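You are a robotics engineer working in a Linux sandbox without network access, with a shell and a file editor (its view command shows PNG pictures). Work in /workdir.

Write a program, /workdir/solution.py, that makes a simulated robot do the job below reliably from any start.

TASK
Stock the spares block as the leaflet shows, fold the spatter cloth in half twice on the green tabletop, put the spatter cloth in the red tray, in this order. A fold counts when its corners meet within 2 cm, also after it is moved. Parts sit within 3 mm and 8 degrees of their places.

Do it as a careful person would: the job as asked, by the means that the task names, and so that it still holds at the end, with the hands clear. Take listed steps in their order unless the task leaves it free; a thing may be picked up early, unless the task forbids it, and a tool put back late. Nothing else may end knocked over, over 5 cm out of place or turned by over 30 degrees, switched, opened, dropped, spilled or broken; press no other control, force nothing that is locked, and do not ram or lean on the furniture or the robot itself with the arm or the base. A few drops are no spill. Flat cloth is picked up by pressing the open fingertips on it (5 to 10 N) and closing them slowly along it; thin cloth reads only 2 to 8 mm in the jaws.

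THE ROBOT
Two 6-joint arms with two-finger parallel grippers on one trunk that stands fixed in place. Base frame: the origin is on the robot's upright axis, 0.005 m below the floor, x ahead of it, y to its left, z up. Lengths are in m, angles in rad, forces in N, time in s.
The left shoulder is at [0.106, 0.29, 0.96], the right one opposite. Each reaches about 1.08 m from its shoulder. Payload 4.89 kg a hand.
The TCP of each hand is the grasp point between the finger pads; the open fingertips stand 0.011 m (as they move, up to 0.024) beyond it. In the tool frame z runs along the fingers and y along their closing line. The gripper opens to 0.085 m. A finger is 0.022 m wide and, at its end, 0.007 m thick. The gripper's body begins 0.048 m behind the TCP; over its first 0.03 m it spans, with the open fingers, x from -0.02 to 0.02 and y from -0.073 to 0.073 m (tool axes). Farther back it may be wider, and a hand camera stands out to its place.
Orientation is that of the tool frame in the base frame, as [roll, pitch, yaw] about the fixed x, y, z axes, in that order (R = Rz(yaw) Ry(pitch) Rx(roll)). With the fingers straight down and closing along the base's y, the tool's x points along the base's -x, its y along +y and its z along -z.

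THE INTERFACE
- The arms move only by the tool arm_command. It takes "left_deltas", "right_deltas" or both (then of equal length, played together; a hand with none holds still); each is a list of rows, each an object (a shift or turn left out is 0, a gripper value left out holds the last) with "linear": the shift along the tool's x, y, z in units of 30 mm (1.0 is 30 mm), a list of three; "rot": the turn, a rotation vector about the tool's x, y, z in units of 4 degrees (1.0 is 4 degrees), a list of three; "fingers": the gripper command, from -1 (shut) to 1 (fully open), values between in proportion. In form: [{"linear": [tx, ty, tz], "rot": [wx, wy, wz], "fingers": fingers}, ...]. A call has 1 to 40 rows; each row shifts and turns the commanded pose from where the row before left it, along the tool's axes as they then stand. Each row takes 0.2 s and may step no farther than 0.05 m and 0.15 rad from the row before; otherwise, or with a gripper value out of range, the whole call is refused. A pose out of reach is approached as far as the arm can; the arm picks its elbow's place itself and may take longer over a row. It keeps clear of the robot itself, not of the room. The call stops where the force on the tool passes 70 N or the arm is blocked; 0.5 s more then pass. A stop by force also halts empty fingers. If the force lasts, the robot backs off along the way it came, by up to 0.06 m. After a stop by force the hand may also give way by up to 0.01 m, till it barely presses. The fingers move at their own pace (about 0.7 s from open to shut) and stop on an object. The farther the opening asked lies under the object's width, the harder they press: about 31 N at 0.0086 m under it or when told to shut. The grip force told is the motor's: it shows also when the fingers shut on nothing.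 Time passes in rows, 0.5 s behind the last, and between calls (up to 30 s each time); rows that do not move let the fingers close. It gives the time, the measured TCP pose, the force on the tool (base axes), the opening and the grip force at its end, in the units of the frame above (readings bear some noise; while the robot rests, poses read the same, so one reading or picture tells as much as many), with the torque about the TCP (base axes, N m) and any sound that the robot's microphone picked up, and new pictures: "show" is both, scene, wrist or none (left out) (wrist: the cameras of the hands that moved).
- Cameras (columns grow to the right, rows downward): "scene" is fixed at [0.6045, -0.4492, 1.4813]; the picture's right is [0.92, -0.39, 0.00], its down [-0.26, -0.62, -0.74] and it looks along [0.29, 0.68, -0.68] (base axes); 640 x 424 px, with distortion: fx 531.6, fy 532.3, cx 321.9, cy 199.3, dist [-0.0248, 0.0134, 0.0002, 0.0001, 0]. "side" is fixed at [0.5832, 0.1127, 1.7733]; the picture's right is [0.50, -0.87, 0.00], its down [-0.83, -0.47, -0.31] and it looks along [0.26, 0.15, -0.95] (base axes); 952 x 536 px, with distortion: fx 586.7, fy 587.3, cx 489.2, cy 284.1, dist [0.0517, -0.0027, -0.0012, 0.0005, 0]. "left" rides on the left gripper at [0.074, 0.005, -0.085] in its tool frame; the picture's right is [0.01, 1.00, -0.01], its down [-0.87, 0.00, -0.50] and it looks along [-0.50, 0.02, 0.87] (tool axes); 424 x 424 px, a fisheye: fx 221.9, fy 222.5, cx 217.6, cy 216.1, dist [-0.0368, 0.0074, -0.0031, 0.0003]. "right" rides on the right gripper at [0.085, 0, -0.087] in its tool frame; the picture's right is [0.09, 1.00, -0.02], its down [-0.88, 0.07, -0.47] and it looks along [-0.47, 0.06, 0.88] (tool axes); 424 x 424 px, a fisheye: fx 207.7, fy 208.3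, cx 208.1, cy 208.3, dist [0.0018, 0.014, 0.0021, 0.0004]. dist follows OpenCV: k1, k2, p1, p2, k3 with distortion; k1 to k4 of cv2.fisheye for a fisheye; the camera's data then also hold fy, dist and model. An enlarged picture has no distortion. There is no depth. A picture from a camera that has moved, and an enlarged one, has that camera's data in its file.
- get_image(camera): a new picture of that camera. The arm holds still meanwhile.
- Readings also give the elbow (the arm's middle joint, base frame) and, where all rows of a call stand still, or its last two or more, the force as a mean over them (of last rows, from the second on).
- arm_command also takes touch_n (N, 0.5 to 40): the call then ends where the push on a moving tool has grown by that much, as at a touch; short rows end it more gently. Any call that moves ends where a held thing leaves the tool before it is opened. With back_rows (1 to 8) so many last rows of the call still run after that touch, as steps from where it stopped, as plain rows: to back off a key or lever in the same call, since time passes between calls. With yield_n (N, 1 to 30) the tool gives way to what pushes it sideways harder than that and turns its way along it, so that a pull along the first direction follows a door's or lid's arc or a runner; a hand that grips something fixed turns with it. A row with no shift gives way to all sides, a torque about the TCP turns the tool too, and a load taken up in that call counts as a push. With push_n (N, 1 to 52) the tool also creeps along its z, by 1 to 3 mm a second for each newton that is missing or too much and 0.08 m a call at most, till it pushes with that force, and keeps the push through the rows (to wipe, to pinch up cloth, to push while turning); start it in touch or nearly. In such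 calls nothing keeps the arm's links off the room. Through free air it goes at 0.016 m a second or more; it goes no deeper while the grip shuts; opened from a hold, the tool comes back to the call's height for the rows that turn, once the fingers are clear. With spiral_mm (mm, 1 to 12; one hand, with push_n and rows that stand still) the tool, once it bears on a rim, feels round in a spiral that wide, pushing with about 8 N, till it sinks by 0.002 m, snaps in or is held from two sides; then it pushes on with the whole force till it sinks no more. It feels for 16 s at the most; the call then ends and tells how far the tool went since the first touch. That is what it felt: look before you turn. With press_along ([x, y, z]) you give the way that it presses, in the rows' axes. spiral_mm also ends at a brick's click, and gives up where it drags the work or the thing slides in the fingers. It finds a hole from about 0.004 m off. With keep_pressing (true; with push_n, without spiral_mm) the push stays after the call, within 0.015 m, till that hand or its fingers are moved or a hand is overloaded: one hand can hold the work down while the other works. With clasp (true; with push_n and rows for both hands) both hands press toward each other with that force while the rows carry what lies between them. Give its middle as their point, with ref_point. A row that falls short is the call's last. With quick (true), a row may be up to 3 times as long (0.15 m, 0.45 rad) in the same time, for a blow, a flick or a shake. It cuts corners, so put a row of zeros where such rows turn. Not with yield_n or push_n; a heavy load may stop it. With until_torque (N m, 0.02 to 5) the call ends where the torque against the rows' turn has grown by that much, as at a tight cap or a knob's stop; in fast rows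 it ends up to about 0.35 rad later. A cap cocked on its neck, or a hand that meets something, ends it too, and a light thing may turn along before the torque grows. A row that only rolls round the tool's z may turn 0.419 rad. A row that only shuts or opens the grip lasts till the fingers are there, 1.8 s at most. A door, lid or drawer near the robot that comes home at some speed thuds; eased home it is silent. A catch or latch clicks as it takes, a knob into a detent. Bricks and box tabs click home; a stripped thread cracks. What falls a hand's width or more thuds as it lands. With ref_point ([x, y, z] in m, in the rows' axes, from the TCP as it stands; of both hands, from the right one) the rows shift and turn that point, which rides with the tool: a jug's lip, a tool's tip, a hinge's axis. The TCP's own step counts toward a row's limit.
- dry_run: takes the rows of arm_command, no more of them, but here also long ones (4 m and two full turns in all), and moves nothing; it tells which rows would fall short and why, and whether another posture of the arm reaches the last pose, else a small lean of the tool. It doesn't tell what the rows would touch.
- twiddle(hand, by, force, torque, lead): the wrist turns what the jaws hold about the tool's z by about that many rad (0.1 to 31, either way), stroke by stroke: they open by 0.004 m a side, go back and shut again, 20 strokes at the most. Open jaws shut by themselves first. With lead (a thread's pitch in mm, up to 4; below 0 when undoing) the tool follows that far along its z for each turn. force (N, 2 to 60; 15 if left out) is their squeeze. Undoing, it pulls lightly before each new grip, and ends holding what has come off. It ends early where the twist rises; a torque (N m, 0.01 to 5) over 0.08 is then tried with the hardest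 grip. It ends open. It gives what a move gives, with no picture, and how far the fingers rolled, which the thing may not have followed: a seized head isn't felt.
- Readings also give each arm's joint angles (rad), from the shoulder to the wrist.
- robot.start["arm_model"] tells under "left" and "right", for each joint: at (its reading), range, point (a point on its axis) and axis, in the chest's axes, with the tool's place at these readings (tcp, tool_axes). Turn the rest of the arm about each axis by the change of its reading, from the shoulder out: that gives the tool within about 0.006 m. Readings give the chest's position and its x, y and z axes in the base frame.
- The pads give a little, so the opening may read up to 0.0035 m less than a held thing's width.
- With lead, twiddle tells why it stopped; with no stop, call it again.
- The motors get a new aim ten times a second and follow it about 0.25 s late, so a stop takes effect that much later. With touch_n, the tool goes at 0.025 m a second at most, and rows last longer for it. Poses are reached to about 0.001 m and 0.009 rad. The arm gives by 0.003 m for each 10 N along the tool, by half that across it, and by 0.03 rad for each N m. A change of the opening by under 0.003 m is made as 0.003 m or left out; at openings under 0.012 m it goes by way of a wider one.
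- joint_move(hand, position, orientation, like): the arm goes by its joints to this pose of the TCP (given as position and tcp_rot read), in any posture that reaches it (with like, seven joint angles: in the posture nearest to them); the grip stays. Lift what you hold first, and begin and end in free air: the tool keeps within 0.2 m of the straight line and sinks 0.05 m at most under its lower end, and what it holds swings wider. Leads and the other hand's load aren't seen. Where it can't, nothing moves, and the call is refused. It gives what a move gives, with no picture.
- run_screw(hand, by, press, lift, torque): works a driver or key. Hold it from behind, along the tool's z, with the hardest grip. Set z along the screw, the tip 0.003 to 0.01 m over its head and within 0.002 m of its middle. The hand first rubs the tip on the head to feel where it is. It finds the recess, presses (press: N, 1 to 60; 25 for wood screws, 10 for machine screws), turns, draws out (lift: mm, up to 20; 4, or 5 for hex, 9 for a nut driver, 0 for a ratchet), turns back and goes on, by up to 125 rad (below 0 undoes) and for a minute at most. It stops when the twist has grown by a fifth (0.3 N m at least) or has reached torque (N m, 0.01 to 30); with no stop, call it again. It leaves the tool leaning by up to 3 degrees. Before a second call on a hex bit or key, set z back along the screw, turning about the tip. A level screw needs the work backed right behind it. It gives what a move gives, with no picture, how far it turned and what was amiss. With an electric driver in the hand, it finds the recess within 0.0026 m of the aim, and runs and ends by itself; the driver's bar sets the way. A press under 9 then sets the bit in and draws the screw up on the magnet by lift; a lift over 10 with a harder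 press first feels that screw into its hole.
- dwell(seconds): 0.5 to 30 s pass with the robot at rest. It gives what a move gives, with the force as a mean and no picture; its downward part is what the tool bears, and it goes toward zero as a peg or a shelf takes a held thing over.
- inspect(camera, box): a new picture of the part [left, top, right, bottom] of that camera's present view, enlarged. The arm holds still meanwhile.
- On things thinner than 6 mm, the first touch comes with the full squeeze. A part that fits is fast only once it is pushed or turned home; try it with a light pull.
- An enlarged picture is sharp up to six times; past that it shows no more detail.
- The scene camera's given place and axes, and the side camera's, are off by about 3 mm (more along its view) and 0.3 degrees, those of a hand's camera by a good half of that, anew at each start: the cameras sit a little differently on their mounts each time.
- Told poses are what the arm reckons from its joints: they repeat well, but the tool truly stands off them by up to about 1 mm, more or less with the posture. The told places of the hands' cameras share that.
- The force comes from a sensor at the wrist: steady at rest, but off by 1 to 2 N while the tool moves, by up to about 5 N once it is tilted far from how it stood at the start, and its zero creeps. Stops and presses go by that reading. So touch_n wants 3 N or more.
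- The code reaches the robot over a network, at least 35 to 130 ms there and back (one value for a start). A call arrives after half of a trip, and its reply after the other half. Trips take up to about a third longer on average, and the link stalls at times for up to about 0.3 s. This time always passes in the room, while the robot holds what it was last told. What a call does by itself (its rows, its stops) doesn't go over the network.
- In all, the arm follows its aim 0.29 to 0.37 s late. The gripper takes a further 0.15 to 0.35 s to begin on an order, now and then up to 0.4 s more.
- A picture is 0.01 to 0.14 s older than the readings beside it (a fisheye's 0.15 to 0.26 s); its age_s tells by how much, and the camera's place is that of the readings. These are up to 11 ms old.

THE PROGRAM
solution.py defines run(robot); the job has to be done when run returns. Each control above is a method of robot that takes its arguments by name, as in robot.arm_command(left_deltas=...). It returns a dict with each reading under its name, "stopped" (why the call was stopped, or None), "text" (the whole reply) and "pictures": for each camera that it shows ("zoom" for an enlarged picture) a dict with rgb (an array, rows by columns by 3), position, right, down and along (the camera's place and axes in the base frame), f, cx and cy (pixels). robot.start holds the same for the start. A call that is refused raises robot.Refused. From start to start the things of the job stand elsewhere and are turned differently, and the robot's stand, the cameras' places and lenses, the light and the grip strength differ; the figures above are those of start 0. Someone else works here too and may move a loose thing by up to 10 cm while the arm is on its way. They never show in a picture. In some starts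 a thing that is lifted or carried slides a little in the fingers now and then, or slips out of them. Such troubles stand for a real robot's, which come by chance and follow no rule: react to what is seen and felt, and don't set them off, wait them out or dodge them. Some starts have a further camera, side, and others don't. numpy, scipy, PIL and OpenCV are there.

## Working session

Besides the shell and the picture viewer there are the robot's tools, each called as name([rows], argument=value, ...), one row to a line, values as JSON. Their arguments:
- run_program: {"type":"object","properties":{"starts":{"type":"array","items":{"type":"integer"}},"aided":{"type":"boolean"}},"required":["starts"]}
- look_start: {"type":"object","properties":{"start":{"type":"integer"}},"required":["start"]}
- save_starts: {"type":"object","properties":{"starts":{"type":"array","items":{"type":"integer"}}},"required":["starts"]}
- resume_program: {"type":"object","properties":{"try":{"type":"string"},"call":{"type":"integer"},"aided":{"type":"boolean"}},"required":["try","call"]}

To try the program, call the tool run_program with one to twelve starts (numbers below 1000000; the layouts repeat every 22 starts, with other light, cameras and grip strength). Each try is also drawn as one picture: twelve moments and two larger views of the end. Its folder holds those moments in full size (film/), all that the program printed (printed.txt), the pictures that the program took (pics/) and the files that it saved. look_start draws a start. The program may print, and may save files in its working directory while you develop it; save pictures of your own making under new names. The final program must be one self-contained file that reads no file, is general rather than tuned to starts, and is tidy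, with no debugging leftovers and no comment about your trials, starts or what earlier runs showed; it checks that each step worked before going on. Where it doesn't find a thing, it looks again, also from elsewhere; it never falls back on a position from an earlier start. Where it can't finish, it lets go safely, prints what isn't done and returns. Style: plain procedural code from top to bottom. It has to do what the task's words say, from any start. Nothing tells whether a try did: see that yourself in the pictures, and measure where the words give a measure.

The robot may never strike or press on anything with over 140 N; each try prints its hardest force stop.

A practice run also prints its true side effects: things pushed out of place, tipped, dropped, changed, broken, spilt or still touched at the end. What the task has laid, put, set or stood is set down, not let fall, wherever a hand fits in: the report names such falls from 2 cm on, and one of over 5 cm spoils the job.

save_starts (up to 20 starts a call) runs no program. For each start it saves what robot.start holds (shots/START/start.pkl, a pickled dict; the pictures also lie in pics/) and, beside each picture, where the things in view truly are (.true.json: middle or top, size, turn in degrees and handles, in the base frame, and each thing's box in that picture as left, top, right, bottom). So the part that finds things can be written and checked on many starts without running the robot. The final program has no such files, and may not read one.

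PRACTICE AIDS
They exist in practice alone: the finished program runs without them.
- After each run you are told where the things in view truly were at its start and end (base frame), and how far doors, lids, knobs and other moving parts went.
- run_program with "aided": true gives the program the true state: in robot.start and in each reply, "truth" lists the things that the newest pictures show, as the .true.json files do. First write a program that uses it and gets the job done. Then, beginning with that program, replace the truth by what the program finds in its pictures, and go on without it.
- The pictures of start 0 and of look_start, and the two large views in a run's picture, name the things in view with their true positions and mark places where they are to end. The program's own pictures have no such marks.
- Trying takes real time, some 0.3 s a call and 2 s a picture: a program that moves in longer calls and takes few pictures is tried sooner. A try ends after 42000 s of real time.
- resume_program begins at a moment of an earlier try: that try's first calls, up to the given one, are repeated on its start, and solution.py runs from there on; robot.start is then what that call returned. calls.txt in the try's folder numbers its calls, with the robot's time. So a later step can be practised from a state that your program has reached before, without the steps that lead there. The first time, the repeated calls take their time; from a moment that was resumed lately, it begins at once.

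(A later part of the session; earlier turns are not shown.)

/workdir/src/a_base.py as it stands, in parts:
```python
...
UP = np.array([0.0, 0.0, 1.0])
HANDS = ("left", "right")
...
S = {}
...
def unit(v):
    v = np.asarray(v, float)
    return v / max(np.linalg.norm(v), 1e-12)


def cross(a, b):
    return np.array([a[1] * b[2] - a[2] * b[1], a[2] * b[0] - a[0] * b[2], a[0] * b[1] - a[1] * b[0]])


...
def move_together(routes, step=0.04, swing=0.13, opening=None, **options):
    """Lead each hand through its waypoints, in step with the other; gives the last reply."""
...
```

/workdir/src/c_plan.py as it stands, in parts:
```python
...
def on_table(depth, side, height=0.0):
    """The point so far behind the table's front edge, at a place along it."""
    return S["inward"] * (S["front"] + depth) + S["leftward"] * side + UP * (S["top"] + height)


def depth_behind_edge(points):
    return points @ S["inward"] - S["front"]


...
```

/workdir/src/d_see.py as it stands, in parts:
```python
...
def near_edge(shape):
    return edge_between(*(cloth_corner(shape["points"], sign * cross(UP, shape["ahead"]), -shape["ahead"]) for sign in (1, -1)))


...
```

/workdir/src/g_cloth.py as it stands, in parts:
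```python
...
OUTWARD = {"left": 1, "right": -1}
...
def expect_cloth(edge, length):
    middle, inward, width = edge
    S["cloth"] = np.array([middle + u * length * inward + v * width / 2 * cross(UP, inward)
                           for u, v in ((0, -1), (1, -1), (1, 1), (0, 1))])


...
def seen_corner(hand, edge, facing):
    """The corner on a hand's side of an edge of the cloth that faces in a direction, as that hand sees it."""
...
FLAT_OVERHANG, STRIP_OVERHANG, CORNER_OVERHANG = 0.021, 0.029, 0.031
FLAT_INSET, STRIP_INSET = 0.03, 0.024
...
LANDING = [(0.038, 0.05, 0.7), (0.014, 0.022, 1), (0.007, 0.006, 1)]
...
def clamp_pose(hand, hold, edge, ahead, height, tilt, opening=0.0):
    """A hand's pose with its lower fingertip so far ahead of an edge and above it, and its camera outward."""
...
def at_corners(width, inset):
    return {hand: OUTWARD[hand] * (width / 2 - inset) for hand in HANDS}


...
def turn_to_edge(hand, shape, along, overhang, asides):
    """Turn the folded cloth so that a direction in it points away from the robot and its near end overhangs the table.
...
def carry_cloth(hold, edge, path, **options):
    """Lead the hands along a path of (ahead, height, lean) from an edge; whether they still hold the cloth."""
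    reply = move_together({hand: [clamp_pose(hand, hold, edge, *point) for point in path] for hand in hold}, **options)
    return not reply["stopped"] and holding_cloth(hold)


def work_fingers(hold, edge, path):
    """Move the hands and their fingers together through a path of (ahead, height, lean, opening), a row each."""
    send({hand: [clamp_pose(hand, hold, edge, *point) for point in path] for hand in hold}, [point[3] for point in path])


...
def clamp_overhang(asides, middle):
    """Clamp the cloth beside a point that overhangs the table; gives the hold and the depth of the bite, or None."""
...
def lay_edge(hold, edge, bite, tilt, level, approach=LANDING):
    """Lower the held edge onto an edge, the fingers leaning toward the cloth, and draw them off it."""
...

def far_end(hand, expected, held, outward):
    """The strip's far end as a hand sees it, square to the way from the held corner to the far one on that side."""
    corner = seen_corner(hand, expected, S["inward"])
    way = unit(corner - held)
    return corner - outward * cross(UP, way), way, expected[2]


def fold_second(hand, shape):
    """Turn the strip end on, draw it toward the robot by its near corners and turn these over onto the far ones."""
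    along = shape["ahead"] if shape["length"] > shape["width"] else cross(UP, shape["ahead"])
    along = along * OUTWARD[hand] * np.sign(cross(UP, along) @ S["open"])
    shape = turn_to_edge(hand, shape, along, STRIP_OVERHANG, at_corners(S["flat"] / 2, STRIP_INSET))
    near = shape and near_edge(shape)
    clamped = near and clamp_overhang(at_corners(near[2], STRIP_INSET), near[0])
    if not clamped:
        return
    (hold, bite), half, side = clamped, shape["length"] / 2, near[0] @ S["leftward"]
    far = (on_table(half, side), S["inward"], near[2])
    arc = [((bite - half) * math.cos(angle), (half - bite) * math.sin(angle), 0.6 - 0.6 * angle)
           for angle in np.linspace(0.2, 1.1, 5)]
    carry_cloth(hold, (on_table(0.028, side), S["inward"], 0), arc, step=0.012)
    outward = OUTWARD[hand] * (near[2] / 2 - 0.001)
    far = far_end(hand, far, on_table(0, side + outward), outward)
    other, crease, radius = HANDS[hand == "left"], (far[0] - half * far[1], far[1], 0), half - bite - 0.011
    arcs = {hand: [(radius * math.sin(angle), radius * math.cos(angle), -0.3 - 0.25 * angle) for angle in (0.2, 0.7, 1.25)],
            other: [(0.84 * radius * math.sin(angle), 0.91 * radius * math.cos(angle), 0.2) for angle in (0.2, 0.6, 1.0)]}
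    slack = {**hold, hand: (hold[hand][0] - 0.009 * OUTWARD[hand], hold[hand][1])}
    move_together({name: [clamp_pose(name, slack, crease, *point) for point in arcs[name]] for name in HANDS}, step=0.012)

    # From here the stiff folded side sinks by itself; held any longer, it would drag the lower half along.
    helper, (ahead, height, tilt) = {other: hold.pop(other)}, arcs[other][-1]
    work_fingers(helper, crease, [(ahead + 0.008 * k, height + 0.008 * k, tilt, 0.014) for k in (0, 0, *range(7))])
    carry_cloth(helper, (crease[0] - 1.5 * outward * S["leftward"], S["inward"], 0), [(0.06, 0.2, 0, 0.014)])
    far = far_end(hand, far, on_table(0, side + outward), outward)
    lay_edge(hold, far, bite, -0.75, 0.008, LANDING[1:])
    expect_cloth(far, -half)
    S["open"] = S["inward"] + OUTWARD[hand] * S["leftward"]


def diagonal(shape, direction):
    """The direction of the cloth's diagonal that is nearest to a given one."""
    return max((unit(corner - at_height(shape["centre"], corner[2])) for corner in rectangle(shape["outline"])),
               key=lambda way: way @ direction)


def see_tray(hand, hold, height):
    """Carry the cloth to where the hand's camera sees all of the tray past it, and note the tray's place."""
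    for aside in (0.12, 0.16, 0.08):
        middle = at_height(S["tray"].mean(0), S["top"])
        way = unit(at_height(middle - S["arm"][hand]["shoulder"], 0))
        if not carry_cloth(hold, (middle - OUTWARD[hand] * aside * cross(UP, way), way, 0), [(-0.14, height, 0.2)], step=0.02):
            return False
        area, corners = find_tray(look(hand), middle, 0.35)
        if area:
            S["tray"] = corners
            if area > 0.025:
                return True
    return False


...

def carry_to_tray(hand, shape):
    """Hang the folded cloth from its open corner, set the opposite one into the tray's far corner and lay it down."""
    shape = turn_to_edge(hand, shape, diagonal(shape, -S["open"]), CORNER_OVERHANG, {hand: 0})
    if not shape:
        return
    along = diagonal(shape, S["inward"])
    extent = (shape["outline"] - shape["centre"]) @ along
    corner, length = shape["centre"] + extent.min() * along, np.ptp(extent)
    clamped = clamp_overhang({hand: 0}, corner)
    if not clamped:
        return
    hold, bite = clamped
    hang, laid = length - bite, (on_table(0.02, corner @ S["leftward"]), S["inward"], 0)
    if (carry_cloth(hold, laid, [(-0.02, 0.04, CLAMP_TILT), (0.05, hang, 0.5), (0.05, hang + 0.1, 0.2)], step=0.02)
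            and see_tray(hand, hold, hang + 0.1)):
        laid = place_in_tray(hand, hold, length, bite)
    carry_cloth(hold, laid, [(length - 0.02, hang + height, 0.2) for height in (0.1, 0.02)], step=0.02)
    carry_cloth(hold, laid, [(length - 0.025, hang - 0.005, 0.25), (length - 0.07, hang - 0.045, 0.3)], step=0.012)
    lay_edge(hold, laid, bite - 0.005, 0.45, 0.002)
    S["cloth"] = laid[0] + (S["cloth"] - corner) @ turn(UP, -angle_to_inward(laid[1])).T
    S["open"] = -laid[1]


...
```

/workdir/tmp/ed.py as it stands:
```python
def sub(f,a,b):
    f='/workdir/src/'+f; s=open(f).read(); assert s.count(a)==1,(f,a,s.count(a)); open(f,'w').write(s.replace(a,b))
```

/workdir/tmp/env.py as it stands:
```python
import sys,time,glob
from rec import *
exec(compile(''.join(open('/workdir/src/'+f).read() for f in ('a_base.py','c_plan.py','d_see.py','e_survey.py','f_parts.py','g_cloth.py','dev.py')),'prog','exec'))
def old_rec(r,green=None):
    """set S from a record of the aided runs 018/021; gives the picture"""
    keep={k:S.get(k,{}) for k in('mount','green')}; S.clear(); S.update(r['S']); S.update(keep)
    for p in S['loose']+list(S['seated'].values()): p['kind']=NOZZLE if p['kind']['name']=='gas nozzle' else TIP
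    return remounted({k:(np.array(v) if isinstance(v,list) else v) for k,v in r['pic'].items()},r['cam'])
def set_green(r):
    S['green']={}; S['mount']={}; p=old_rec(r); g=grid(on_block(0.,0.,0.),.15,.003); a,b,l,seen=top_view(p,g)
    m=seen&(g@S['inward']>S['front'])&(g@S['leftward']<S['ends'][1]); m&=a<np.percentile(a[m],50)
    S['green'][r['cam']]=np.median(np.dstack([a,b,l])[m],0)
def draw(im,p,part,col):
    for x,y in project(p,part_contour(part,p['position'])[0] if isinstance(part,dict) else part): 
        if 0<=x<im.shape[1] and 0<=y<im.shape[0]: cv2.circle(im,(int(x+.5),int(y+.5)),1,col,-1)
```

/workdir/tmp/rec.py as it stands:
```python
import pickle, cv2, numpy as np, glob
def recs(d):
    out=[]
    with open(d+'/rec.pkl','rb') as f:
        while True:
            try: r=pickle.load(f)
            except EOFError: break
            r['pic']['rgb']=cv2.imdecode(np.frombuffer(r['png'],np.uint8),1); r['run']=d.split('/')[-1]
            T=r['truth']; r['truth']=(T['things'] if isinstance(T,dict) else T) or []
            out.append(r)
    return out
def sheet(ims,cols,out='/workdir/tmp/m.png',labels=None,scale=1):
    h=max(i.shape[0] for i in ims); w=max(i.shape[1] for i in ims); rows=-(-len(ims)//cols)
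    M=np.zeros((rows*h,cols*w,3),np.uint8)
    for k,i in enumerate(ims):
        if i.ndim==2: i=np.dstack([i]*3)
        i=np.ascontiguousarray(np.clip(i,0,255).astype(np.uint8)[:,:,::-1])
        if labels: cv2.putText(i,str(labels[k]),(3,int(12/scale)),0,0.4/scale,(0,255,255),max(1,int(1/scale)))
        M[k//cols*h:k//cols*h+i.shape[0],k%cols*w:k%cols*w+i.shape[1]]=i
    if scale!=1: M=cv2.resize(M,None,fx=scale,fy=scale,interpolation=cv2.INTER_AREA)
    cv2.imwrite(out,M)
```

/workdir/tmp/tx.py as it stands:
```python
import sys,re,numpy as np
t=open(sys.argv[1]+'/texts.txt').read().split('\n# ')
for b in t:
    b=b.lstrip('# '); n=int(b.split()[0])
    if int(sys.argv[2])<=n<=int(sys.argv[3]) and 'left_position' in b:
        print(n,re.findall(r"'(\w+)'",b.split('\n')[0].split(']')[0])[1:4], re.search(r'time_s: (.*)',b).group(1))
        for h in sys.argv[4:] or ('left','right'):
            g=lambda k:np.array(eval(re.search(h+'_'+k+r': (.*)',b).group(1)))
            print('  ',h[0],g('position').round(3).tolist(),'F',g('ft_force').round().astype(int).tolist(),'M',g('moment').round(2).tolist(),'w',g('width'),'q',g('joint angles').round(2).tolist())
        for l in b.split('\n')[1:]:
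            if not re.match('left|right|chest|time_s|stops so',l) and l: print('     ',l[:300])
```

View /workdir/tmp/m.png

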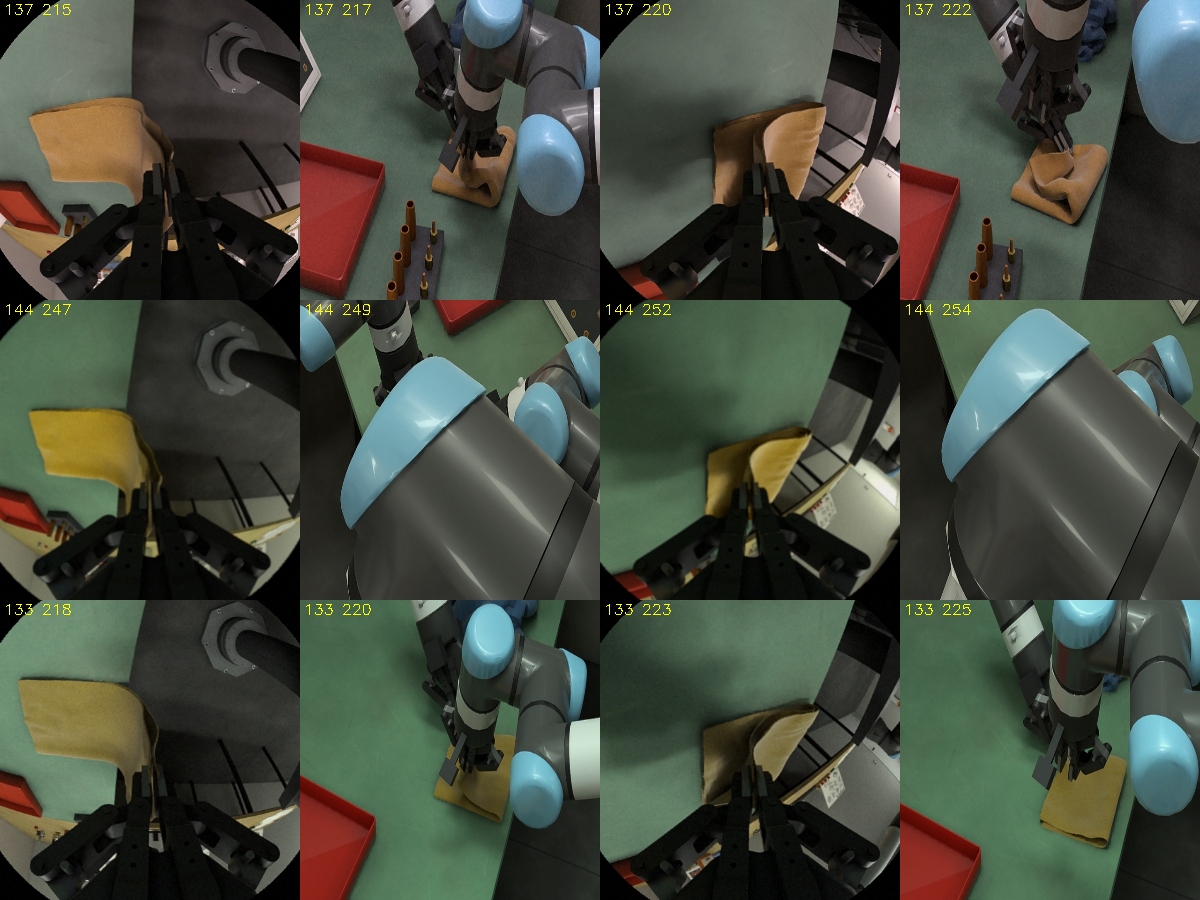

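```bash
cd /workdir/tmp && cat > s9.py <<'E'
exec(open('/workdir/tmp/env.py').read())
import re,ast
for d in sys.argv[1:]:
    L=[l for l in open(d+'/log.txt').read().splitlines() if 'seen_corner' in l][-2:]
    R=[r for r in recs(d) if "seen_corner" in r["tags"]][-2:]
    if "fold_second" not in R[0]["tags"]: continue
    h=L[0].split()[1]; Tf,Bf=(1,2) if h=="right" else (0,3); S.update(R[-1]["S"]); sg=np.array([1,OUTWARD[h]]); f=lambda v:"%3d,%3d"%tuple(np.round(v[:2]*sg))
    C=lambda r:(lambda c:np.c_[depth_behind_edge(c),c@S["leftward"]]*1000)(np.array([t for t in r["truth"] if t["name"]=="spatter cloth"][0]["own_corners"]))
    s=[np.array(ast.literal_eval(re.search(r"(\[.*?\])",l).group(1)))[:2] for l in L]; c=C(R[1])
    print(d[-12:],h[0],'T1',f(c[Tf]-s[0]),'B1',f(c[Bf]-s[0]),'T2',f(c[Tf]-s[1]),'moved',f(c[Tf]-C(R[0])[Tf]))
E
python s9.py ../runs/069_* ../runs/068_* ../runs/064_*; grep -n "136 281" -B3 -A3 ../runs/069_start140/log.txt | cut -c1-150;  python tx.py ../runs/069_start140 126 136 left
```

```text
069_start133 r T1  -4,  1 B1  -9, -6 T2  -6,  0 moved   0,  0
069_start134 r T1  -4,  1 B1  -5, -7 T2  -1,  0 moved   0,  0
069_start137 r T1  -5,  1 B1 -10,  2 T2  59, -6 moved   0,  1
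069_start139 l T1  -1,  0 B1  -9,  1 T2   2, -3 moved   1,  0
069_start140 l T1   1, -2 B1  -3, -2 T2   1,  0 moved   0,  0
069_start143 l T1  -2, -4 B1  -8, -1 T2  -1, -6 moved   0,  1
069_start144 r T1  -2,  0 B1  -8, -2 T2  60, -6 moved   0,  0
069_start145 l T1  -1, -1 B1  -9, -8 T2   0, -1 moved   1,  0
069_start147 r T1  -7, -2 B1 -15,  3 T2   2, -6 moved  -1,  1
069_start148 l T1  -3,  1 B1  -9, -3 T2   0,  0 moved   0,  0
068_start135 l T1  -6,  3 B1  -8, -8 T2   0,  3 moved   0,  0
068_start136 l T1   1,  0 B1  -6, -9 T2   2,  1 moved   0,  0
068_start138 l T1  -1,  2 B1 -11,  5 T2   2, -2 moved   3,  1
068_start154 l T1  -5, -1 B1 -11, -3 T2   0, -2 moved   1,  0
064_start130 r T1  -5,  2 B1 -12,  1 T2   0,  3 moved   0,  0
064_start146 r T1  -3,  1 B1  -8, -6 T2   1,  2 moved   0,  0
064_start153 r T1  -2,  1 B1  -7, -4 T2   1,  2 moved   0,  0
064_start154 l T1  -1, -1 B1 -12,  2 T2   2, -3 moved   2,  1
064_start163 r T1  -5,  0 B1 -10, -3 T2   0,  2 moved   1, -1
064_start164 r T1  -3,  2 B1  -8,  0 T2   1,  3 moved   1,  1
1-22 38 survey (left,0) -> left top 0.7355 sc 0.987 blk (0.8417,0.5065,4.8479) front 0.695@0.5 ends (-0.0495,0.6143) seated 0 loose (gS[721, 287, 736]
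2:136 281 update_block ({},(0.0012,0.0012,0.0150,0),0.3000,[0.815, 0.5634, 0.7583]) -> False 
3:136 281 seat_part (left,cL[769, 393, 741]s0.64,0) -> False 
4-141 287 survey (left,0) -> left top 0.7355 sc 0.987 blk (0.8394,0.5032,4.9033) front 0.696@0.0 ends (-0.2485,0.6236) seated 7 loose (cL[754, 314, 74
5-167 347 survey (left,0) -> left top 0.7355 sc 0.987 blk (0.8395,0.5034,4.9006) front 0.696@-0.0 ends (-0.2485,0.6236) seated 8 loose () TRUE top 0.7
6-169 352 see_cloth (left) -> [256, 152]@-2.8 306x281 f0.95 TRUE [[110,302,0],[98,22,1],[390,25,0],[397,269,0]] top 24 open 0.97 GAP 289 292 max 394
126 ['move_together', 'move', 'take'] 246.8
   l [0.729, 0.381, 0.753] F [1, -2, -2] M [0.1, -0.26, 0.28] w 0.026 q [-0.05, 1.22, 0.0, 1.88, 4.42, 1.82, 0.06]
127 ['set_fingers', 'take', 'g'] 248.1
   l [0.729, 0.381, 0.753] F [1, -2, -2] M [0.11, -0.27, 0.3] w 0.0135 q [-0.05, 1.22, 0.0, 1.88, 4.42, 1.82, 0.06]
128 ['move_together', 'move', 'go'] 254.9
   l [0.81, 0.554, 0.831] F [0, 0, -1] M [0.06, 0.05, 0.01] w 0.0135 q [-0.3, 0.76, 0.0, 1.42, 2.35, 1.74, -2.4]
130 ['move_together', 'move', 'go'] 256.0
   l [0.81, 0.553, 0.809] F [0, 0, 0] M [-0.04, 0.0, -0.01] w 0.0135 q [-0.3, 0.78, 0.0, 1.43, 2.39, 1.74, -2.4]
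131 ['move_together', 'move', 'insert'] 258.1
   l [0.81, 0.554, 0.8] F [0, 0, 0] M [-0.03, 0.04, -0.02] w 0.0135 q [-0.3, 0.8, 0.0, 1.43, 2.41, 1.74, -2.4]
      stopped in row 7 (left hand): the force on the tool changed by as much as was asked; the commanded pose now lies on the row's line, as far along as the tool got
132 ['move_together', 'move', 'insert'] 259.9
   l [0.81, 0.553, 0.8] F [0, 0, 0] M [-0.04, 0.05, -0.01] w 0.0135 q [-0.3, 0.8, 0.0, 1.43, 2.41, 1.74, -2.4]
      stopped in row 6 (left hand): the force on the tool changed by as much as was asked; the commanded pose now lies on the row's line, as far along as the tool got
133 ['insert', 'g', 'seat_part'] 278.1
   l [0.803, 0.55, 0.786] F [10, 3, 7] M [0.07, -0.13, -0.09] w 0.0117 q [-0.3, 0.8, 0.0, 1.48, 2.48, 1.74, -2.4]
      the left tool went since the first touch: [-0.0075, -0.0026, -0.0023]
134 ['set_fingers', 'seat_part', 'g'] 279.8
   l [0.803, 0.55, 0.786] F [1, 0, -1] M [-0.05, 0.09, -0.02] w 0.0208 q [-0.3, 0.8, 0.0, 1.48, 2.48, 1.74, -2.4]
135 ['move_together', 'move', 'seat_part'] 281.4
   l [0.8, 0.55, 0.855] F [0, 0, -1] M [0.0, 0.0, -0.03] w 0.0208 q [-0.3, 0.7, 0.0, 1.43, 2.3, 1.73, -2.4]
```

```bash
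cd /workdir/tmp && python - <<'E'
from ed import sub
import re
s=open('../src/g_cloth.py').read()
a=s.index('def far_end'); b=s.index('def diagonal')
new='''def fold_second(hand, shape):
    """Turn the strip end on, draw it toward the robot by its near corners and turn these over onto the far ones."""
    along = shape["ahead"] if shape["length"] > shape["width"] else cross(UP, shape["ahead"])
    along = along * OUTWARD[hand] * np.sign(cross(UP, along) @ S["open"])
    shape = turn_to_edge(hand, shape, along, STRIP_OVERHANG, at_corners(S["flat"] / 2, STRIP_INSET))
    near = shape and near_edge(shape)
    clamped = near and clamp_overhang(at_corners(near[2], STRIP_INSET), near[0])
    if not clamped:
        return
    (hold, bite), half, side = clamped, shape["length"] / 2, near[0] @ S["leftward"]
    arc = [((bite - half) * math.cos(angle), (half - bite) * math.sin(angle), 0.6 - 0.6 * angle)
           for angle in np.linspace(0.2, 1.1, 5)]
    carry_cloth(hold, (on_table(0.028, side), S["inward"], 0), arc, step=0.012)

    # The far end is taken square to the way from the held open corner to the far one.
    outward = OUTWARD[hand] * (near[2] / 2 + 0.001)
    corner = seen_corner(hand, (on_table(half + 0.015, side), S["inward"], near[2]), S["inward"])
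    way = unit(corner - on_table(0, side + outward))
    far = (corner - outward * cross(UP, way), way, near[2])
    other, crease, radius = HANDS[hand == "left"], (far[0] - half * way, way, 0), half - bite - 0.011
    arcs = {hand: [(radius * math.sin(angle), radius * math.cos(angle), -0.3 - 0.25 * angle) for angle in (0.2, 0.7, 1.25)],
            other: [(0.84 * radius * math.sin(angle), 0.91 * radius * math.cos(angle), 0.2) for angle in (0.2, 0.6, 1.0)]}
    slack = {**hold, hand: (hold[hand][0] - 0.007 * OUTWARD[hand], hold[hand][1])}
    move_together({name: [clamp_pose(name, slack, crease, *point) for point in arcs[name]] for name in HANDS}, step=0.012)

    # From here the stiff folded side sinks by itself; held any longer, it would drag the lower half along.
    helper, (ahead, height, tilt) = {other: hold.pop(other)}, arcs[other][-1]
    work_fingers(helper, crease, [(ahead + 0.008 * k, height + 0.008 * k, tilt, 0.014) for k in (0, 0, *range(7))])
    carry_cloth(helper, (crease[0] - 1.5 * outward * S["leftward"], S["inward"], 0), [(0.06, 0.2, 0, 0.014)])
    lay_edge(hold, far, bite + 0.004, -0.75, 0.008, LANDING[1:])
    expect_cloth(far, -half)
    S["open"] = S["inward"] + OUTWARD[hand] * S["leftward"]


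'''
open('../src/g_cloth.py','w').write(s[:a]+new+s[b:])
E
cd .. && ./mk dev2 xf
```

```text
(no output)
```

run_program(starts=[137,144,141,142,152,149,150,151], aided=true)

```text
start 137: the program ran to its end; ended at 556 s after 259 calls; force stops 0; side effects: none; picture: runs/070_start137/film.png
truly, at the start (base frame, m): spares block middle [0.815, -0.185, 0.763], turned -122.0 degrees; gas nozzle middle [0.789, -0.11, 0.765], turned 91.0 degrees; contact tip middle [0.711, -0.198, 0.746], turned 51.0 degrees; gas nozzle middle [0.618, -0.265, 0.765], turned -103.0 degrees; contact tip middle [0.67, -0.249, 0.746], turned 45.0 degrees; gas nozzle middle [0.732, -0.149, 0.765], turned 32.0 degrees; contact tip middle [0.738, -0.267, 0.746], turned 60.0 degrees; gas nozzle middle [0.584, -0.312, 0.765], turned -107.0 degrees; contact tip middle [0.737, -0.34, 0.746], turned 65.0 degrees; spatter cloth middle [0.688, -0.517, 0.742], its own corners [[0.649, -0.318, 0.741], [0.488, -0.546, 0.742], [0.736, -0.702, 0.741], [0.875, -0.5, 0.741]], 97% lying open; green tabletop top [0.519, -0.874, 0.74], turned -131.0 degrees; red tray top [0.951, -0.359, 0.744], turned -126.0 degrees; degreaser spray bottle middle [0.82, 0.174, 0.853], turned 65.0 degrees; blue work t-shirt middle [0.36, -0.778, 0.763], its own corners (two of the hem, then the upper outer ends) [[0.545, -0.676, 0.742], [0.396, -0.732, 0.741], [0.426, -0.878, 0.753], [0.5, -0.731, 0.756]], the middle of its top edge [0.266, -0.911, 0.781], 23% lying open
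truly, at the end (base frame, m): spares block middle [0.811, -0.186, 0.763], turned -123.0 degrees; gas nozzle middle [0.861, -0.146, 0.788], turned 148.0 degrees; contact tip middle [0.784, -0.192, 0.773], turned 45.0 degrees; gas nozzle middle [0.817, -0.214, 0.788], turned -68.0 degrees; contact tip middle [0.761, -0.227, 0.773], turned 91.0 degrees; gas nozzle middle [0.839, -0.18, 0.788], turned 66.0 degrees; contact tip middle [0.827, -0.124, 0.773], turned 29.0 degrees; gas nozzle middle [0.796, -0.249, 0.788], turned -67.0 degrees; contact tip middle [0.806, -0.159, 0.773], turned 45.0 degrees; spatter cloth middle [0.944, -0.353, 0.749], its own corners [[0.864, -0.381, 0.749], [0.855, -0.381, 0.749], [0.856, -0.374, 0.745], [0.868, -0.378, 0.752]], 27% lying open; green tabletop top [0.519, -0.874, 0.74], turned -131.0 degrees; red tray top [0.951, -0.359, 0.744], turned -126.0 degrees; round frame foot middle [0.701, 0.438, 0.761], turned 10.0 degrees

start 144: the program ran to its end; ended at 597 s after 275 calls; force stops 0; side effects: none; picture: runs/070_start144/film.png
truly, at the start (base frame, m): spares block middle [0.92, -0.114, 0.759], turned -119.0 degrees; gas nozzle middle [0.983, -0.024, 0.762], turned 39.0 degrees; contact tip middle [0.779, -0.157, 0.742], turned 52.0 degrees; gas nozzle middle [0.809, -0.059, 0.762], turned -68.0 degrees; contact tip middle [0.747, -0.2, 0.742], turned 66.0 degrees; gas nozzle middle [0.852, -0.055, 0.762], turned -18.0 degrees; contact tip middle [0.834, -0.207, 0.742], turned 50.0 degrees; gas nozzle middle [0.784, -0.123, 0.762], turned -41.0 degrees; contact tip middle [0.837, -0.29, 0.742], turned 61.0 degrees; spatter cloth middle [0.736, -0.413, 0.737], its own corners [[0.731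, -0.211, 0.737], [0.533, -0.407, 0.738], [0.751, -0.604, 0.737], [0.921, -0.429, 0.737]], 96% lying open; green tabletop top [0.543, -0.772, 0.736], turned -134.0 degrees; red tray top [1.036, -0.287, 0.74], turned -134.0 degrees; blue work t-shirt middle [0.391, -0.666, 0.758], its own corners (two of the hem, then the upper outer ends) [[0.582, -0.576, 0.737], [0.429, -0.623, 0.737], [0.45, -0.771, 0.748], [0.533, -0.629, 0.752]], the middle of its top edge [0.288, -0.793, 0.777], 23% lying open
truly, at the end (base frame, m): spares block middle [0.919, -0.116, 0.759], turned -119.0 degrees; gas nozzle middle [0.968, -0.071, 0.786], turned 44.0 degrees; contact tip middle [0.89, -0.124, 0.771], turned -30.0 degrees; gas nozzle middle [0.907, -0.182, 0.786], turned -37.0 degrees; contact tip middle [0.87, -0.161, 0.771], turned 91.0 degrees; gas nozzle middle [0.948, -0.106, 0.786], turned 17.0 degrees; contact tip middle [0.931, -0.05, 0.771], turned 90.0 degrees; gas nozzle middle [0.928, -0.144, 0.786], turned -24.0 degrees; contact tip middle [0.911, -0.087, 0.771], turned 60.0 degrees; spatter cloth middle [1.022, -0.279, 0.745], its own corners [[0.937, -0.291, 0.746], [0.932, -0.293, 0.745], [0.937, -0.289, 0.742], [0.94, -0.288, 0.747]], 26% lying open; green tabletop top [0.543, -0.772, 0.736], turned -134.0 degrees; red tray top [1.036, -0.287, 0.74], turned -134.0 degrees; blue work t-shirt middle [0.391, -0.666, 0.758], its own corners (two of the hem, then the upper outer ends) [[0.582, -0.576, 0.737], [0.429, -0.623, 0.737], [0.45, -0.771, 0.748], [0.533, -0.629, 0.752]], the middle of its top edge [0.288, -0.793, 0.777], 23% lying open

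start 141: the program ran to its end; ended at 541 s after 258 calls; force stops 0; side effects: none; picture: runs/070_start141/film.png
truly, at the start (base frame, m): spares block middle [0.9, -0.182, 0.76], turned -134.0 degrees; gas nozzle middle [0.821, -0.109, 0.762], turned 23.0 degrees; contact tip middle [0.731, -0.196, 0.742], turned 43.0 degrees; gas nozzle middle [0.85, -0.063, 0.762], turned -108.0 degrees; contact tip middle [0.717, -0.257, 0.742], turned 46.0 degrees; gas nozzle middle [0.677, -0.228, 0.762], turned -113.0 degrees; contact tip middle [0.806, -0.259, 0.742], turned 46.0 degrees; gas nozzle middle [0.779, -0.188, 0.762], turned -153.0 degrees; contact tip middle [0.77, -0.327, 0.742], turned 48.0 degrees; spatter cloth middle [0.677, -0.47, 0.737], its own corners [[0.688, -0.268, 0.737], [0.475, -0.448, 0.738], [0.677, -0.661, 0.737], [0.861, -0.499, 0.737]], 97% lying open; green tabletop top [0.492, -0.818, 0.736], turned -137.0 degrees; red tray top [0.955, -0.365, 0.74], turned -136.0 degrees; blue work t-shirt middle [0.346, -0.704, 0.758], its own corners (two of the hem, then the upper outer ends) [[0.541, -0.624, 0.737], [0.386, -0.663, 0.737], [0.399, -0.811, 0.748], [0.49, -0.674, 0.752]], the middle of its top edge [0.237, -0.824, 0.777], 23% lying open; degreaser spray bottle middle [0.913, 0.202, 0.848], turned 170.0 degrees
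truly, at the end (base frame, m): spares block middle [0.9, -0.182, 0.76], turned -134.0 degrees; gas nozzle middle [0.929, -0.181, 0.787], turned 67.0 degrees; contact tip middle [0.869, -0.182, 0.771], turned 45.0 degrees; gas nozzle middle [0.901, -0.212, 0.787], turned -89.0 degrees; contact tip middle [0.84, -0.213, 0.771], turned 43.0 degrees; gas nozzle middle [0.871, -0.242, 0.787], turned -83.0 degrees; contact tip middle [0.929, -0.121, 0.771], turned 46.0 degrees; gas nozzle middle [0.96, -0.152, 0.787], turned -144.0 degrees; contact tip middle [0.899, -0.152, 0.771], turned -16.0 degrees; spatter cloth middle [0.941, -0.357, 0.743], its own corners [[0.856, -0.372, 0.745], [0.852, -0.365, 0.743], [0.856, -0.371, 0.741], [0.861, -0.366, 0.749]], 26% lying open; green tabletop top [0.492, -0.818, 0.736], turned -137.0 degrees; red tray top [0.955, -0.365, 0.74], turned -136.0 degrees

start 142: the program ran to its end; ended at 531 s after 261 calls; force stops 0; side effects: none; picture: runs/070_start142/film.png
truly, at the start (base frame, m): spares block middle [0.885, -0.13, 0.767], turned -139.0 degrees; gas nozzle middle [0.881, 0.008, 0.77], turned 124.0 degrees; contact tip middle [0.753, -0.137, 0.748], turned 15.0 degrees; gas nozzle middle [0.565, -0.315, 0.77], turned 177.0 degrees; contact tip middle [0.716, -0.224, 0.748], turned 39.0 degrees; gas nozzle middle [0.823, -0.041, 0.77], turned -112.0 degrees; contact tip middle [0.78, -0.208, 0.748], turned 41.0 degrees; gas nozzle middle [0.917, -0.012, 0.77], turned -35.0 degrees; contact tip middle [0.801, -0.307, 0.748], turned 32.0 degrees; spatter cloth middle [0.709, -0.42, 0.743], its own corners [[0.697, -0.218, 0.743], [0.506, -0.422, 0.744], [0.731, -0.61, 0.743], [0.895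, -0.429, 0.743]], 96% lying open; green tabletop top [0.524, -0.8, 0.742], turned -134.0 degrees; red tray top [0.998, -0.279, 0.746], turned -147.0 degrees; blue work t-shirt middle [0.372, -0.693, 0.764], its own corners (two of the hem, then the upper outer ends) [[0.563, -0.604, 0.743], [0.41, -0.65, 0.743], [0.43, -0.798, 0.754], [0.514, -0.656, 0.758]], the middle of its top edge [0.269, -0.819, 0.783], 23% lying open; short steel tube middle [0.86, 0.217, 0.802], turned -86.0 degrees
truly, at the end (base frame, m): spares block middle [0.885, -0.13, 0.767], turned -139.0 degrees; gas nozzle middle [0.882, -0.162, 0.795], turned 141.0 degrees; contact tip middle [0.853, -0.128, 0.779], turned 30.0 degrees; gas nozzle middle [0.848, -0.192, 0.795], turned -168.0 degrees; contact tip middle [0.819, -0.157, 0.779], turned 31.0 degrees; gas nozzle middle [0.917, -0.133, 0.795], turned -95.0 degrees; contact tip middle [0.921, -0.07, 0.779], turned 61.0 degrees; gas nozzle middle [0.951, -0.103, 0.795], turned -19.0 degrees; contact tip middle [0.887, -0.099, 0.779], turned 28.0 degrees; spatter cloth middle [0.993, -0.274, 0.752], its own corners [[0.91, -0.268, 0.752], [0.905, -0.261, 0.751], [0.903, -0.257, 0.748], [0.909, -0.262, 0.753]], 26% lying open; green tabletop top [0.524, -0.8, 0.742], turned -134.0 degrees; red tray top [0.998, -0.279, 0.746], turned -147.0 degrees

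start 152: the program ran to its end; ended at 548 s after 258 calls; force stops 0; side effects: none; picture: runs/070_start152/film.png
truly, at the start (base frame, m): spares block middle [0.898, -0.146, 0.767], turned -116.0 degrees; gas nozzle middle [0.838, -0.044, 0.769], turned -120.0 degrees; contact tip middle [0.76, -0.191, 0.75], turned 43.0 degrees; gas nozzle middle [0.816, -0.138, 0.769], turned -116.0 degrees; contact tip middle [0.744, -0.296, 0.75], turned 49.0 degrees; gas nozzle middle [0.736, -0.144, 0.769], turned 33.0 degrees; contact tip middle [0.82, -0.242, 0.75], turned 49.0 degrees; gas nozzle middle [0.999, -0.095, 0.769], turned 75.0 degrees; contact tip middle [0.743, -0.239, 0.75], turned 36.0 degrees; spatter cloth middle [0.676, -0.446, 0.746], its own corners [[0.66, -0.245, 0.746], [0.473, -0.451, 0.747], [0.701, -0.636, 0.746], [0.863, -0.451, 0.746]], 96% lying open; green tabletop top [0.538, -0.833, 0.745], turned -132.0 degrees; red tray top [1.004, -0.313, 0.749], turned -156.0 degrees; water bottle middle [0.847, 0.201, 0.881], turned 61.0 degrees; blue work t-shirt middle [0.382, -0.733, 0.767], its own corners (two of the hem, then the upper outer ends) [[0.57, -0.636, 0.746], [0.419, -0.688, 0.746], [0.445, -0.835, 0.757], [0.523, -0.69, 0.761]], the middle of its top edge [0.284, -0.862, 0.786], 23% lying open
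truly, at the end (base frame, m): spares block middle [0.898, -0.146, 0.767], turned -116.0 degrees; gas nozzle middle [0.906, -0.172, 0.791], turned -75.0 degrees; contact tip middle [0.889, -0.12, 0.777], turned 90.0 degrees; gas nozzle middle [0.923, -0.137, 0.791], turned -54.0 degrees; contact tip middle [0.854, -0.19, 0.777], turned 105.0 degrees; gas nozzle middle [0.889, -0.207, 0.791], turned 67.0 degrees; contact tip middle [0.906, -0.085, 0.777], turned 45.0 degrees; gas nozzle middle [0.941, -0.102, 0.791], turned 98.0 degrees; contact tip middle [0.872, -0.156, 0.777], turned 91.0 degrees; spatter cloth middle [0.994, -0.306, 0.752], its own corners [[0.909, -0.283, 0.753], [0.915, -0.274, 0.751], [0.916, -0.279, 0.75], [0.916, -0.279, 0.757]], 26% lying open; green tabletop top [0.538, -0.833, 0.745], turned -132.0 degrees; red tray top [1.004, -0.313, 0.749], turned -156.0 degrees

start 149: the program ran to its end; ended at 533 s after 258 calls; force stops 0; side effects: none; picture: runs/070_start149/film.png
truly, at the start (base frame, m): spares block middle [0.799, 0.39, 0.761], turned -99.0 degrees; gas nozzle middle [0.689, 0.375, 0.763], turned 46.0 degrees; contact tip middle [0.697, 0.318, 0.745], turned 111.0 degrees; gas nozzle middle [0.685, 0.497, 0.763], turned -178.0 degrees; contact tip middle [0.705, 0.249, 0.745], turned 76.0 degrees; gas nozzle middle [0.727, 0.402, 0.763], turned 118.0 degrees; contact tip middle [0.798, 0.281, 0.745], turned 85.0 degrees; gas nozzle middle [0.657, 0.259, 0.763], turned 125.0 degrees; contact tip middle [0.773, 0.243, 0.745], turned 99.0 degrees; spatter cloth middle [0.793, 0.066, 0.741], its own corners [[0.654, 0.213, 0.74], [0.639, -0.065, 0.741], [0.932, -0.064, 0.74], [0.941, 0.178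, 0.74]], 96% lying open; green tabletop top [0.932, -0.325, 0.739], turned -94.0 degrees; red tray top [0.975, 0.35, 0.743], turned -104.0 degrees; oil can middle [0.483, 0.69, 0.832], turned 125.0 degrees
truly, at the end (base frame, m): spares block middle [0.799, 0.39, 0.761], turned -99.0 degrees; gas nozzle middle [0.822, 0.406, 0.786], turned 103.0 degrees; contact tip middle [0.777, 0.373, 0.771], turned 120.0 degrees; gas nozzle middle [0.815, 0.368, 0.786], turned -174.0 degrees; contact tip middle [0.77, 0.335, 0.771], turned 119.0 degrees; gas nozzle middle [0.829, 0.445, 0.786], turned 166.0 degrees; contact tip middle [0.79, 0.451, 0.771], turned 120.0 degrees; gas nozzle middle [0.808, 0.329, 0.786], turned -161.0 degrees; contact tip middle [0.783, 0.412, 0.771], turned 120.0 degrees; spatter cloth middle [0.965, 0.341, 0.749], its own corners [[0.883, 0.298, 0.747], [0.888, 0.305, 0.748], [0.894, 0.302, 0.75], [0.889, 0.293, 0.744]], 27% lying open; green tabletop top [0.932, -0.325, 0.739], turned -94.0 degrees; red tray top [0.975, 0.35, 0.743], turned -104.0 degrees; oil can middle [0.483, 0.69, 0.832], turned 125.0 degrees

start 150: the program ran to its end; ended at 548 s after 257 calls; force stops 0; side effects: none; picture: runs/070_start150/film.png
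truly, at the start (base frame, m): spares block middle [0.798, 0.404, 0.77], turned -107.0 degrees; gas nozzle middle [0.738, 0.516, 0.772], turned 54.0 degrees; contact tip middle [0.75, 0.26, 0.752], turned 79.0 degrees; gas nozzle middle [0.717, 0.438, 0.772], turned 152.0 degrees; contact tip middle [0.701, 0.223, 0.752], turned 79.0 degrees; gas nozzle middle [0.672, 0.19, 0.772], turned 72.0 degrees; contact tip middle [0.827, 0.277, 0.752], turned 89.0 degrees; gas nozzle middle [0.696, 0.332, 0.772], turned -40.0 degrees; contact tip middle [0.811, 0.245, 0.752], turned 88.0 degrees; spatter cloth middle [0.813, 0.035, 0.747], its own corners [[0.689, 0.194, 0.747], [0.648, -0.081, 0.748], [0.94, -0.108, 0.747], [0.972, 0.134, 0.747]], 98% lying open; green tabletop top [0.935, -0.363, 0.746], turned -96.0 degrees; red tray top [1.009, 0.325, 0.75], turned -96.0 degrees; degreaser spray bottle middle [0.522, 0.685, 0.858], turned 150.0 degrees; blue work t-shirt middle [0.75, -0.373, 0.768], its own corners (two of the hem, then the upper outer ends) [[0.845, -0.185, 0.747], [0.754, -0.315, 0.747], [0.861, -0.419, 0.758], [0.839, -0.256, 0.762]], the middle of its top edge [0.747, -0.536, 0.787], 23% lying open; flanged bronze bush middle [0.688, 0.78, 0.758], turned -20.0 degrees
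truly, at the end (base frame, m): spares block middle [0.798, 0.404, 0.77], turned -107.0 degrees; gas nozzle middle [0.812, 0.378, 0.796], turned 38.0 degrees; contact tip middle [0.771, 0.39, 0.781], turned 76.0 degrees; gas nozzle middle [0.824, 0.42, 0.796], turned -163.0 degrees; contact tip middle [0.76, 0.349, 0.781], turned 61.0 degrees; gas nozzle middle [0.8, 0.337, 0.796], turned 128.0 degrees; contact tip middle [0.796, 0.471, 0.781], turned 153.0 degrees; gas nozzle middle [0.836, 0.459, 0.796], turned 38.0 degrees; contact tip middle [0.783, 0.431, 0.781], turned 137.0 degrees; spatter cloth middle [0.99, 0.326, 0.754], its own corners [[0.95, 0.408, 0.755], [0.952, 0.408, 0.757], [0.95, 0.4, 0.759], [0.954, 0.404, 0.751]], 26% lying open; green tabletop top [0.935, -0.363, 0.746], turned -96.0 degrees; red tray top [1.009, 0.325, 0.75], turned -96.0 degrees; degreaser spray bottle middle [0.522, 0.685, 0.858], turned 150.0 degrees

start 151: the program ran to its end; ended at 530 s after 259 calls; force stops 0; side effects: none; picture: runs/070_start151/film.png
truly, at the start (base frame, m): spares block middle [0.733, 0.531, 0.758], turned -79.0 degrees; gas nozzle middle [0.587, 0.34, 0.761], turned 126.0 degrees; contact tip middle [0.639, 0.408, 0.741], turned 134.0 degrees; gas nozzle middle [0.631, 0.586, 0.761], turned 137.0 degrees; contact tip middle [0.667, 0.354, 0.741], turned 106.0 degrees; gas nozzle middle [0.588, 0.614, 0.761], turned 72.0 degrees; contact tip middle [0.798, 0.389, 0.741], turned 110.0 degrees; gas nozzle middle [0.615, 0.537, 0.761], turned -164.0 degrees; contact tip middle [0.739, 0.359, 0.741], turned 96.0 degrees; spatter cloth middle [0.826, 0.189, 0.737], its own corners [[0.661, 0.305, 0.736], [0.701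, 0.029, 0.738], [0.989, 0.087, 0.736], [0.95, 0.329, 0.736]], 97% lying open; green tabletop top [0.991, -0.169, 0.736], turned -83.0 degrees; red tray top [0.934, 0.495, 0.739], turned -81.0 degrees; short steel tube middle [0.527, 0.792, 0.796], turned 128.0 degrees
truly, at the end (base frame, m): spares block middle [0.733, 0.531, 0.758], turned -79.0 degrees; gas nozzle middle [0.748, 0.555, 0.784], turned -146.0 degrees; contact tip middle [0.717, 0.508, 0.769], turned 76.0 degrees; gas nozzle middle [0.764, 0.476, 0.784], turned 47.0 degrees; contact tip middle [0.709, 0.547, 0.769], turned 164.0 degrees; gas nozzle middle [0.756, 0.516, 0.784], turned 67.0 degrees; contact tip middle [0.725, 0.468, 0.769], turned -75.0 degrees; gas nozzle middle [0.741, 0.594, 0.784], turned -123.0 degrees; contact tip middle [0.702, 0.587, 0.769], turned 133.0 degrees; spatter cloth middle [0.919, 0.496, 0.743], its own corners [[0.854, 0.56, 0.742], [0.856, 0.557, 0.743], [0.859, 0.554, 0.745], [0.851, 0.554, 0.74]], 26% lying open; green tabletop top [0.991, -0.169, 0.736], turned -83.0 degrees; red tray top [0.934, 0.495, 0.739], turned -81.0 degrees
```

```bash
cd /workdir/tmp && python r14.py ../runs/070_* && python s4.py ../runs/070_* && SK=4 MX=7 C=6 Z=.55 python r4.py ../runs/070_*
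```

```text
070_start137 r F1 -6,0 4,-9 | 8/9 | F2 0,8 max 12 | 12 | 14 open 0.27 
070_start141 r F1 -9,-1 -8,-3 | 10/8 | F2 2,7 max 15 | 14 | 11 open 0.26 
070_start142 r F1 -1,1 1,-5 | 4/6 | F2 4,7 max 13 | 12 | 14 open 0.26 
070_start144 r F1 -8,-1 -2,-6 | 7/7 | F2 1,4 max 8 | 9 | 10 open 0.26 
070_start149 l F1 4,7 1,-2 | 9/2 | F2 1,-3 max 11 | 11 | 13 open 0.27 
070_start150 l F1 -5,6 -4,-2 | 7/5 | F2 1,1 max 10 | 10 | 10 open 0.26 
070_start151 l F1 2,8 -8,3 | 10/9 | F2 2,-4 max 11 | 12 | 9 open 0.26 
070_start152 r F1 -9,-4 -7,-5 | 9/8 | F2 10,2 max 15 | 15 | 11 open 0.26 
137 r b18 t-0.77/0.20 rel seen: Tf  -5,  3 Bf -13,  4 moved   1,  1 tip -29,-22 held Tn  14, 19 z10 END Tn  -2, -6 Bn  -6,-10
141 r b15 t-0.77/0.25 rel seen: Tf  -5,  2 Bf  -3, -8 moved   3,  0 tip -24,-27 held Tn  18, 18 z16 END Tn   5, -9 Bn  -1,-14
142 r b17 t-0.80/0.18 rel seen: Tf  -4, -1 Bf  -8,  1 moved   1,  1 tip -29,-23 held Tn  19, 15 z15 END Tn   1, -8 Bn   0, -4
144 r b19 t-0.80/0.19 rel seen: Tf  -2,  1 Bf  -9, -2 moved   2,  1 tip -31,-21 held Tn  20, 18 z15 END Tn  -1, -4 Bn  -4, -6
149 l b15 t-0.59/0.19 rel seen: Tf  -4, -1 Bf -11,  3 moved   2,  2 tip -27,-24 held Tn  13, 20 z14 END Tn  -2, -3 Bn  -6, -1
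150 l b16 t-0.50/0.19 rel seen: Tf  -4, -1 Bf -10, -6 moved   0,  2 tip -29,-24 held Tn  12, 22 z14 END Tn   1, -1 Bn  -6, -4
151 l b14 t-0.80/0.20 rel seen: Tf  -4, -2 Bf -12,  2 moved   2,  1 tip -28,-22 held Tn  15, 19 z9 END Tn  -2,  0 Bn  -4, -5
152 r b14 t-0.76/0.29 rel seen: Tf  -4,  1 Bf  -3, -6 moved   0,  0 tip -21,-26 held Tn  20, 20 z19 END Tn  14, -6 Bn   7, -6
```

View /workdir/tmp/m.png

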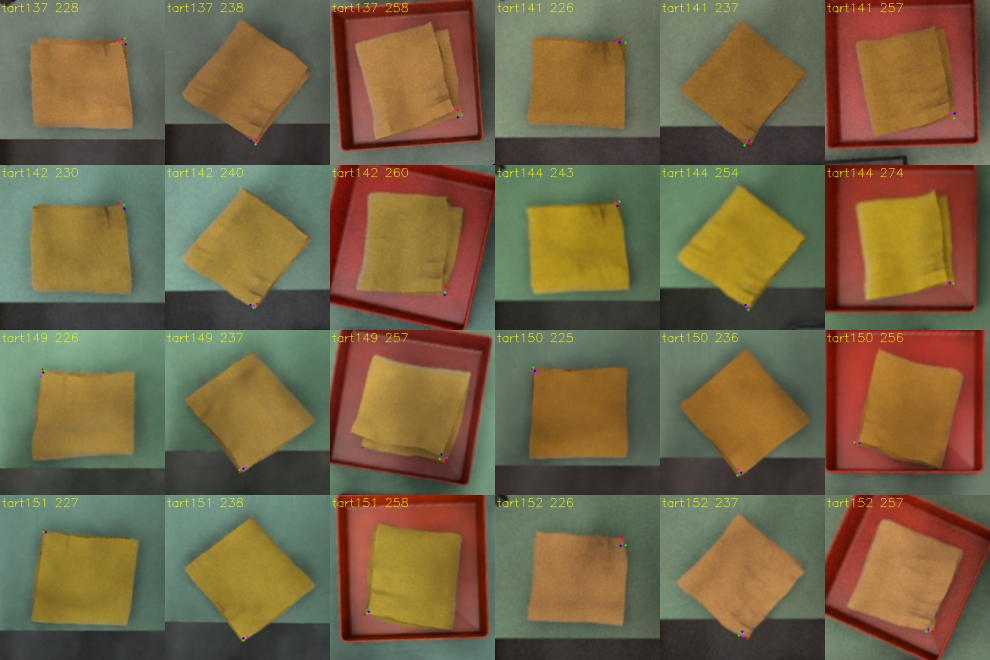

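```bash
cd /workdir/tmp && cat > s10.py <<'E'
exec(open('/workdir/tmp/env.py').read())
import os
W=int(os.environ.get('W',230)); rows=[]
for d in sys.argv[1:]:
    R=[r for r in recs(d) if "carry_to_tray" in r["tags"] and ("peek" in r["tags"] or "see_tray" in r["tags"])]
    row=[]
    for r in R:
        im=cv2.resize(r["pic"]["rgb"],(W,W),interpolation=cv2.INTER_AREA).copy(); cv2.putText(im,d[-3:]+' %d'%r["n"],(3,14),0,.5,(255,255,0),1); row.append(im)
    rows.append(row)
n=max(map(len,rows))
cv2.imwrite('m.png',np.vstack([np.hstack(r+[r[0]*0]*(n-len(r))) for r in rows])[...,::-1])
E
W=220 python s10.py ../runs/070_start{137,142,141,150}
```

```text
(no output)
```

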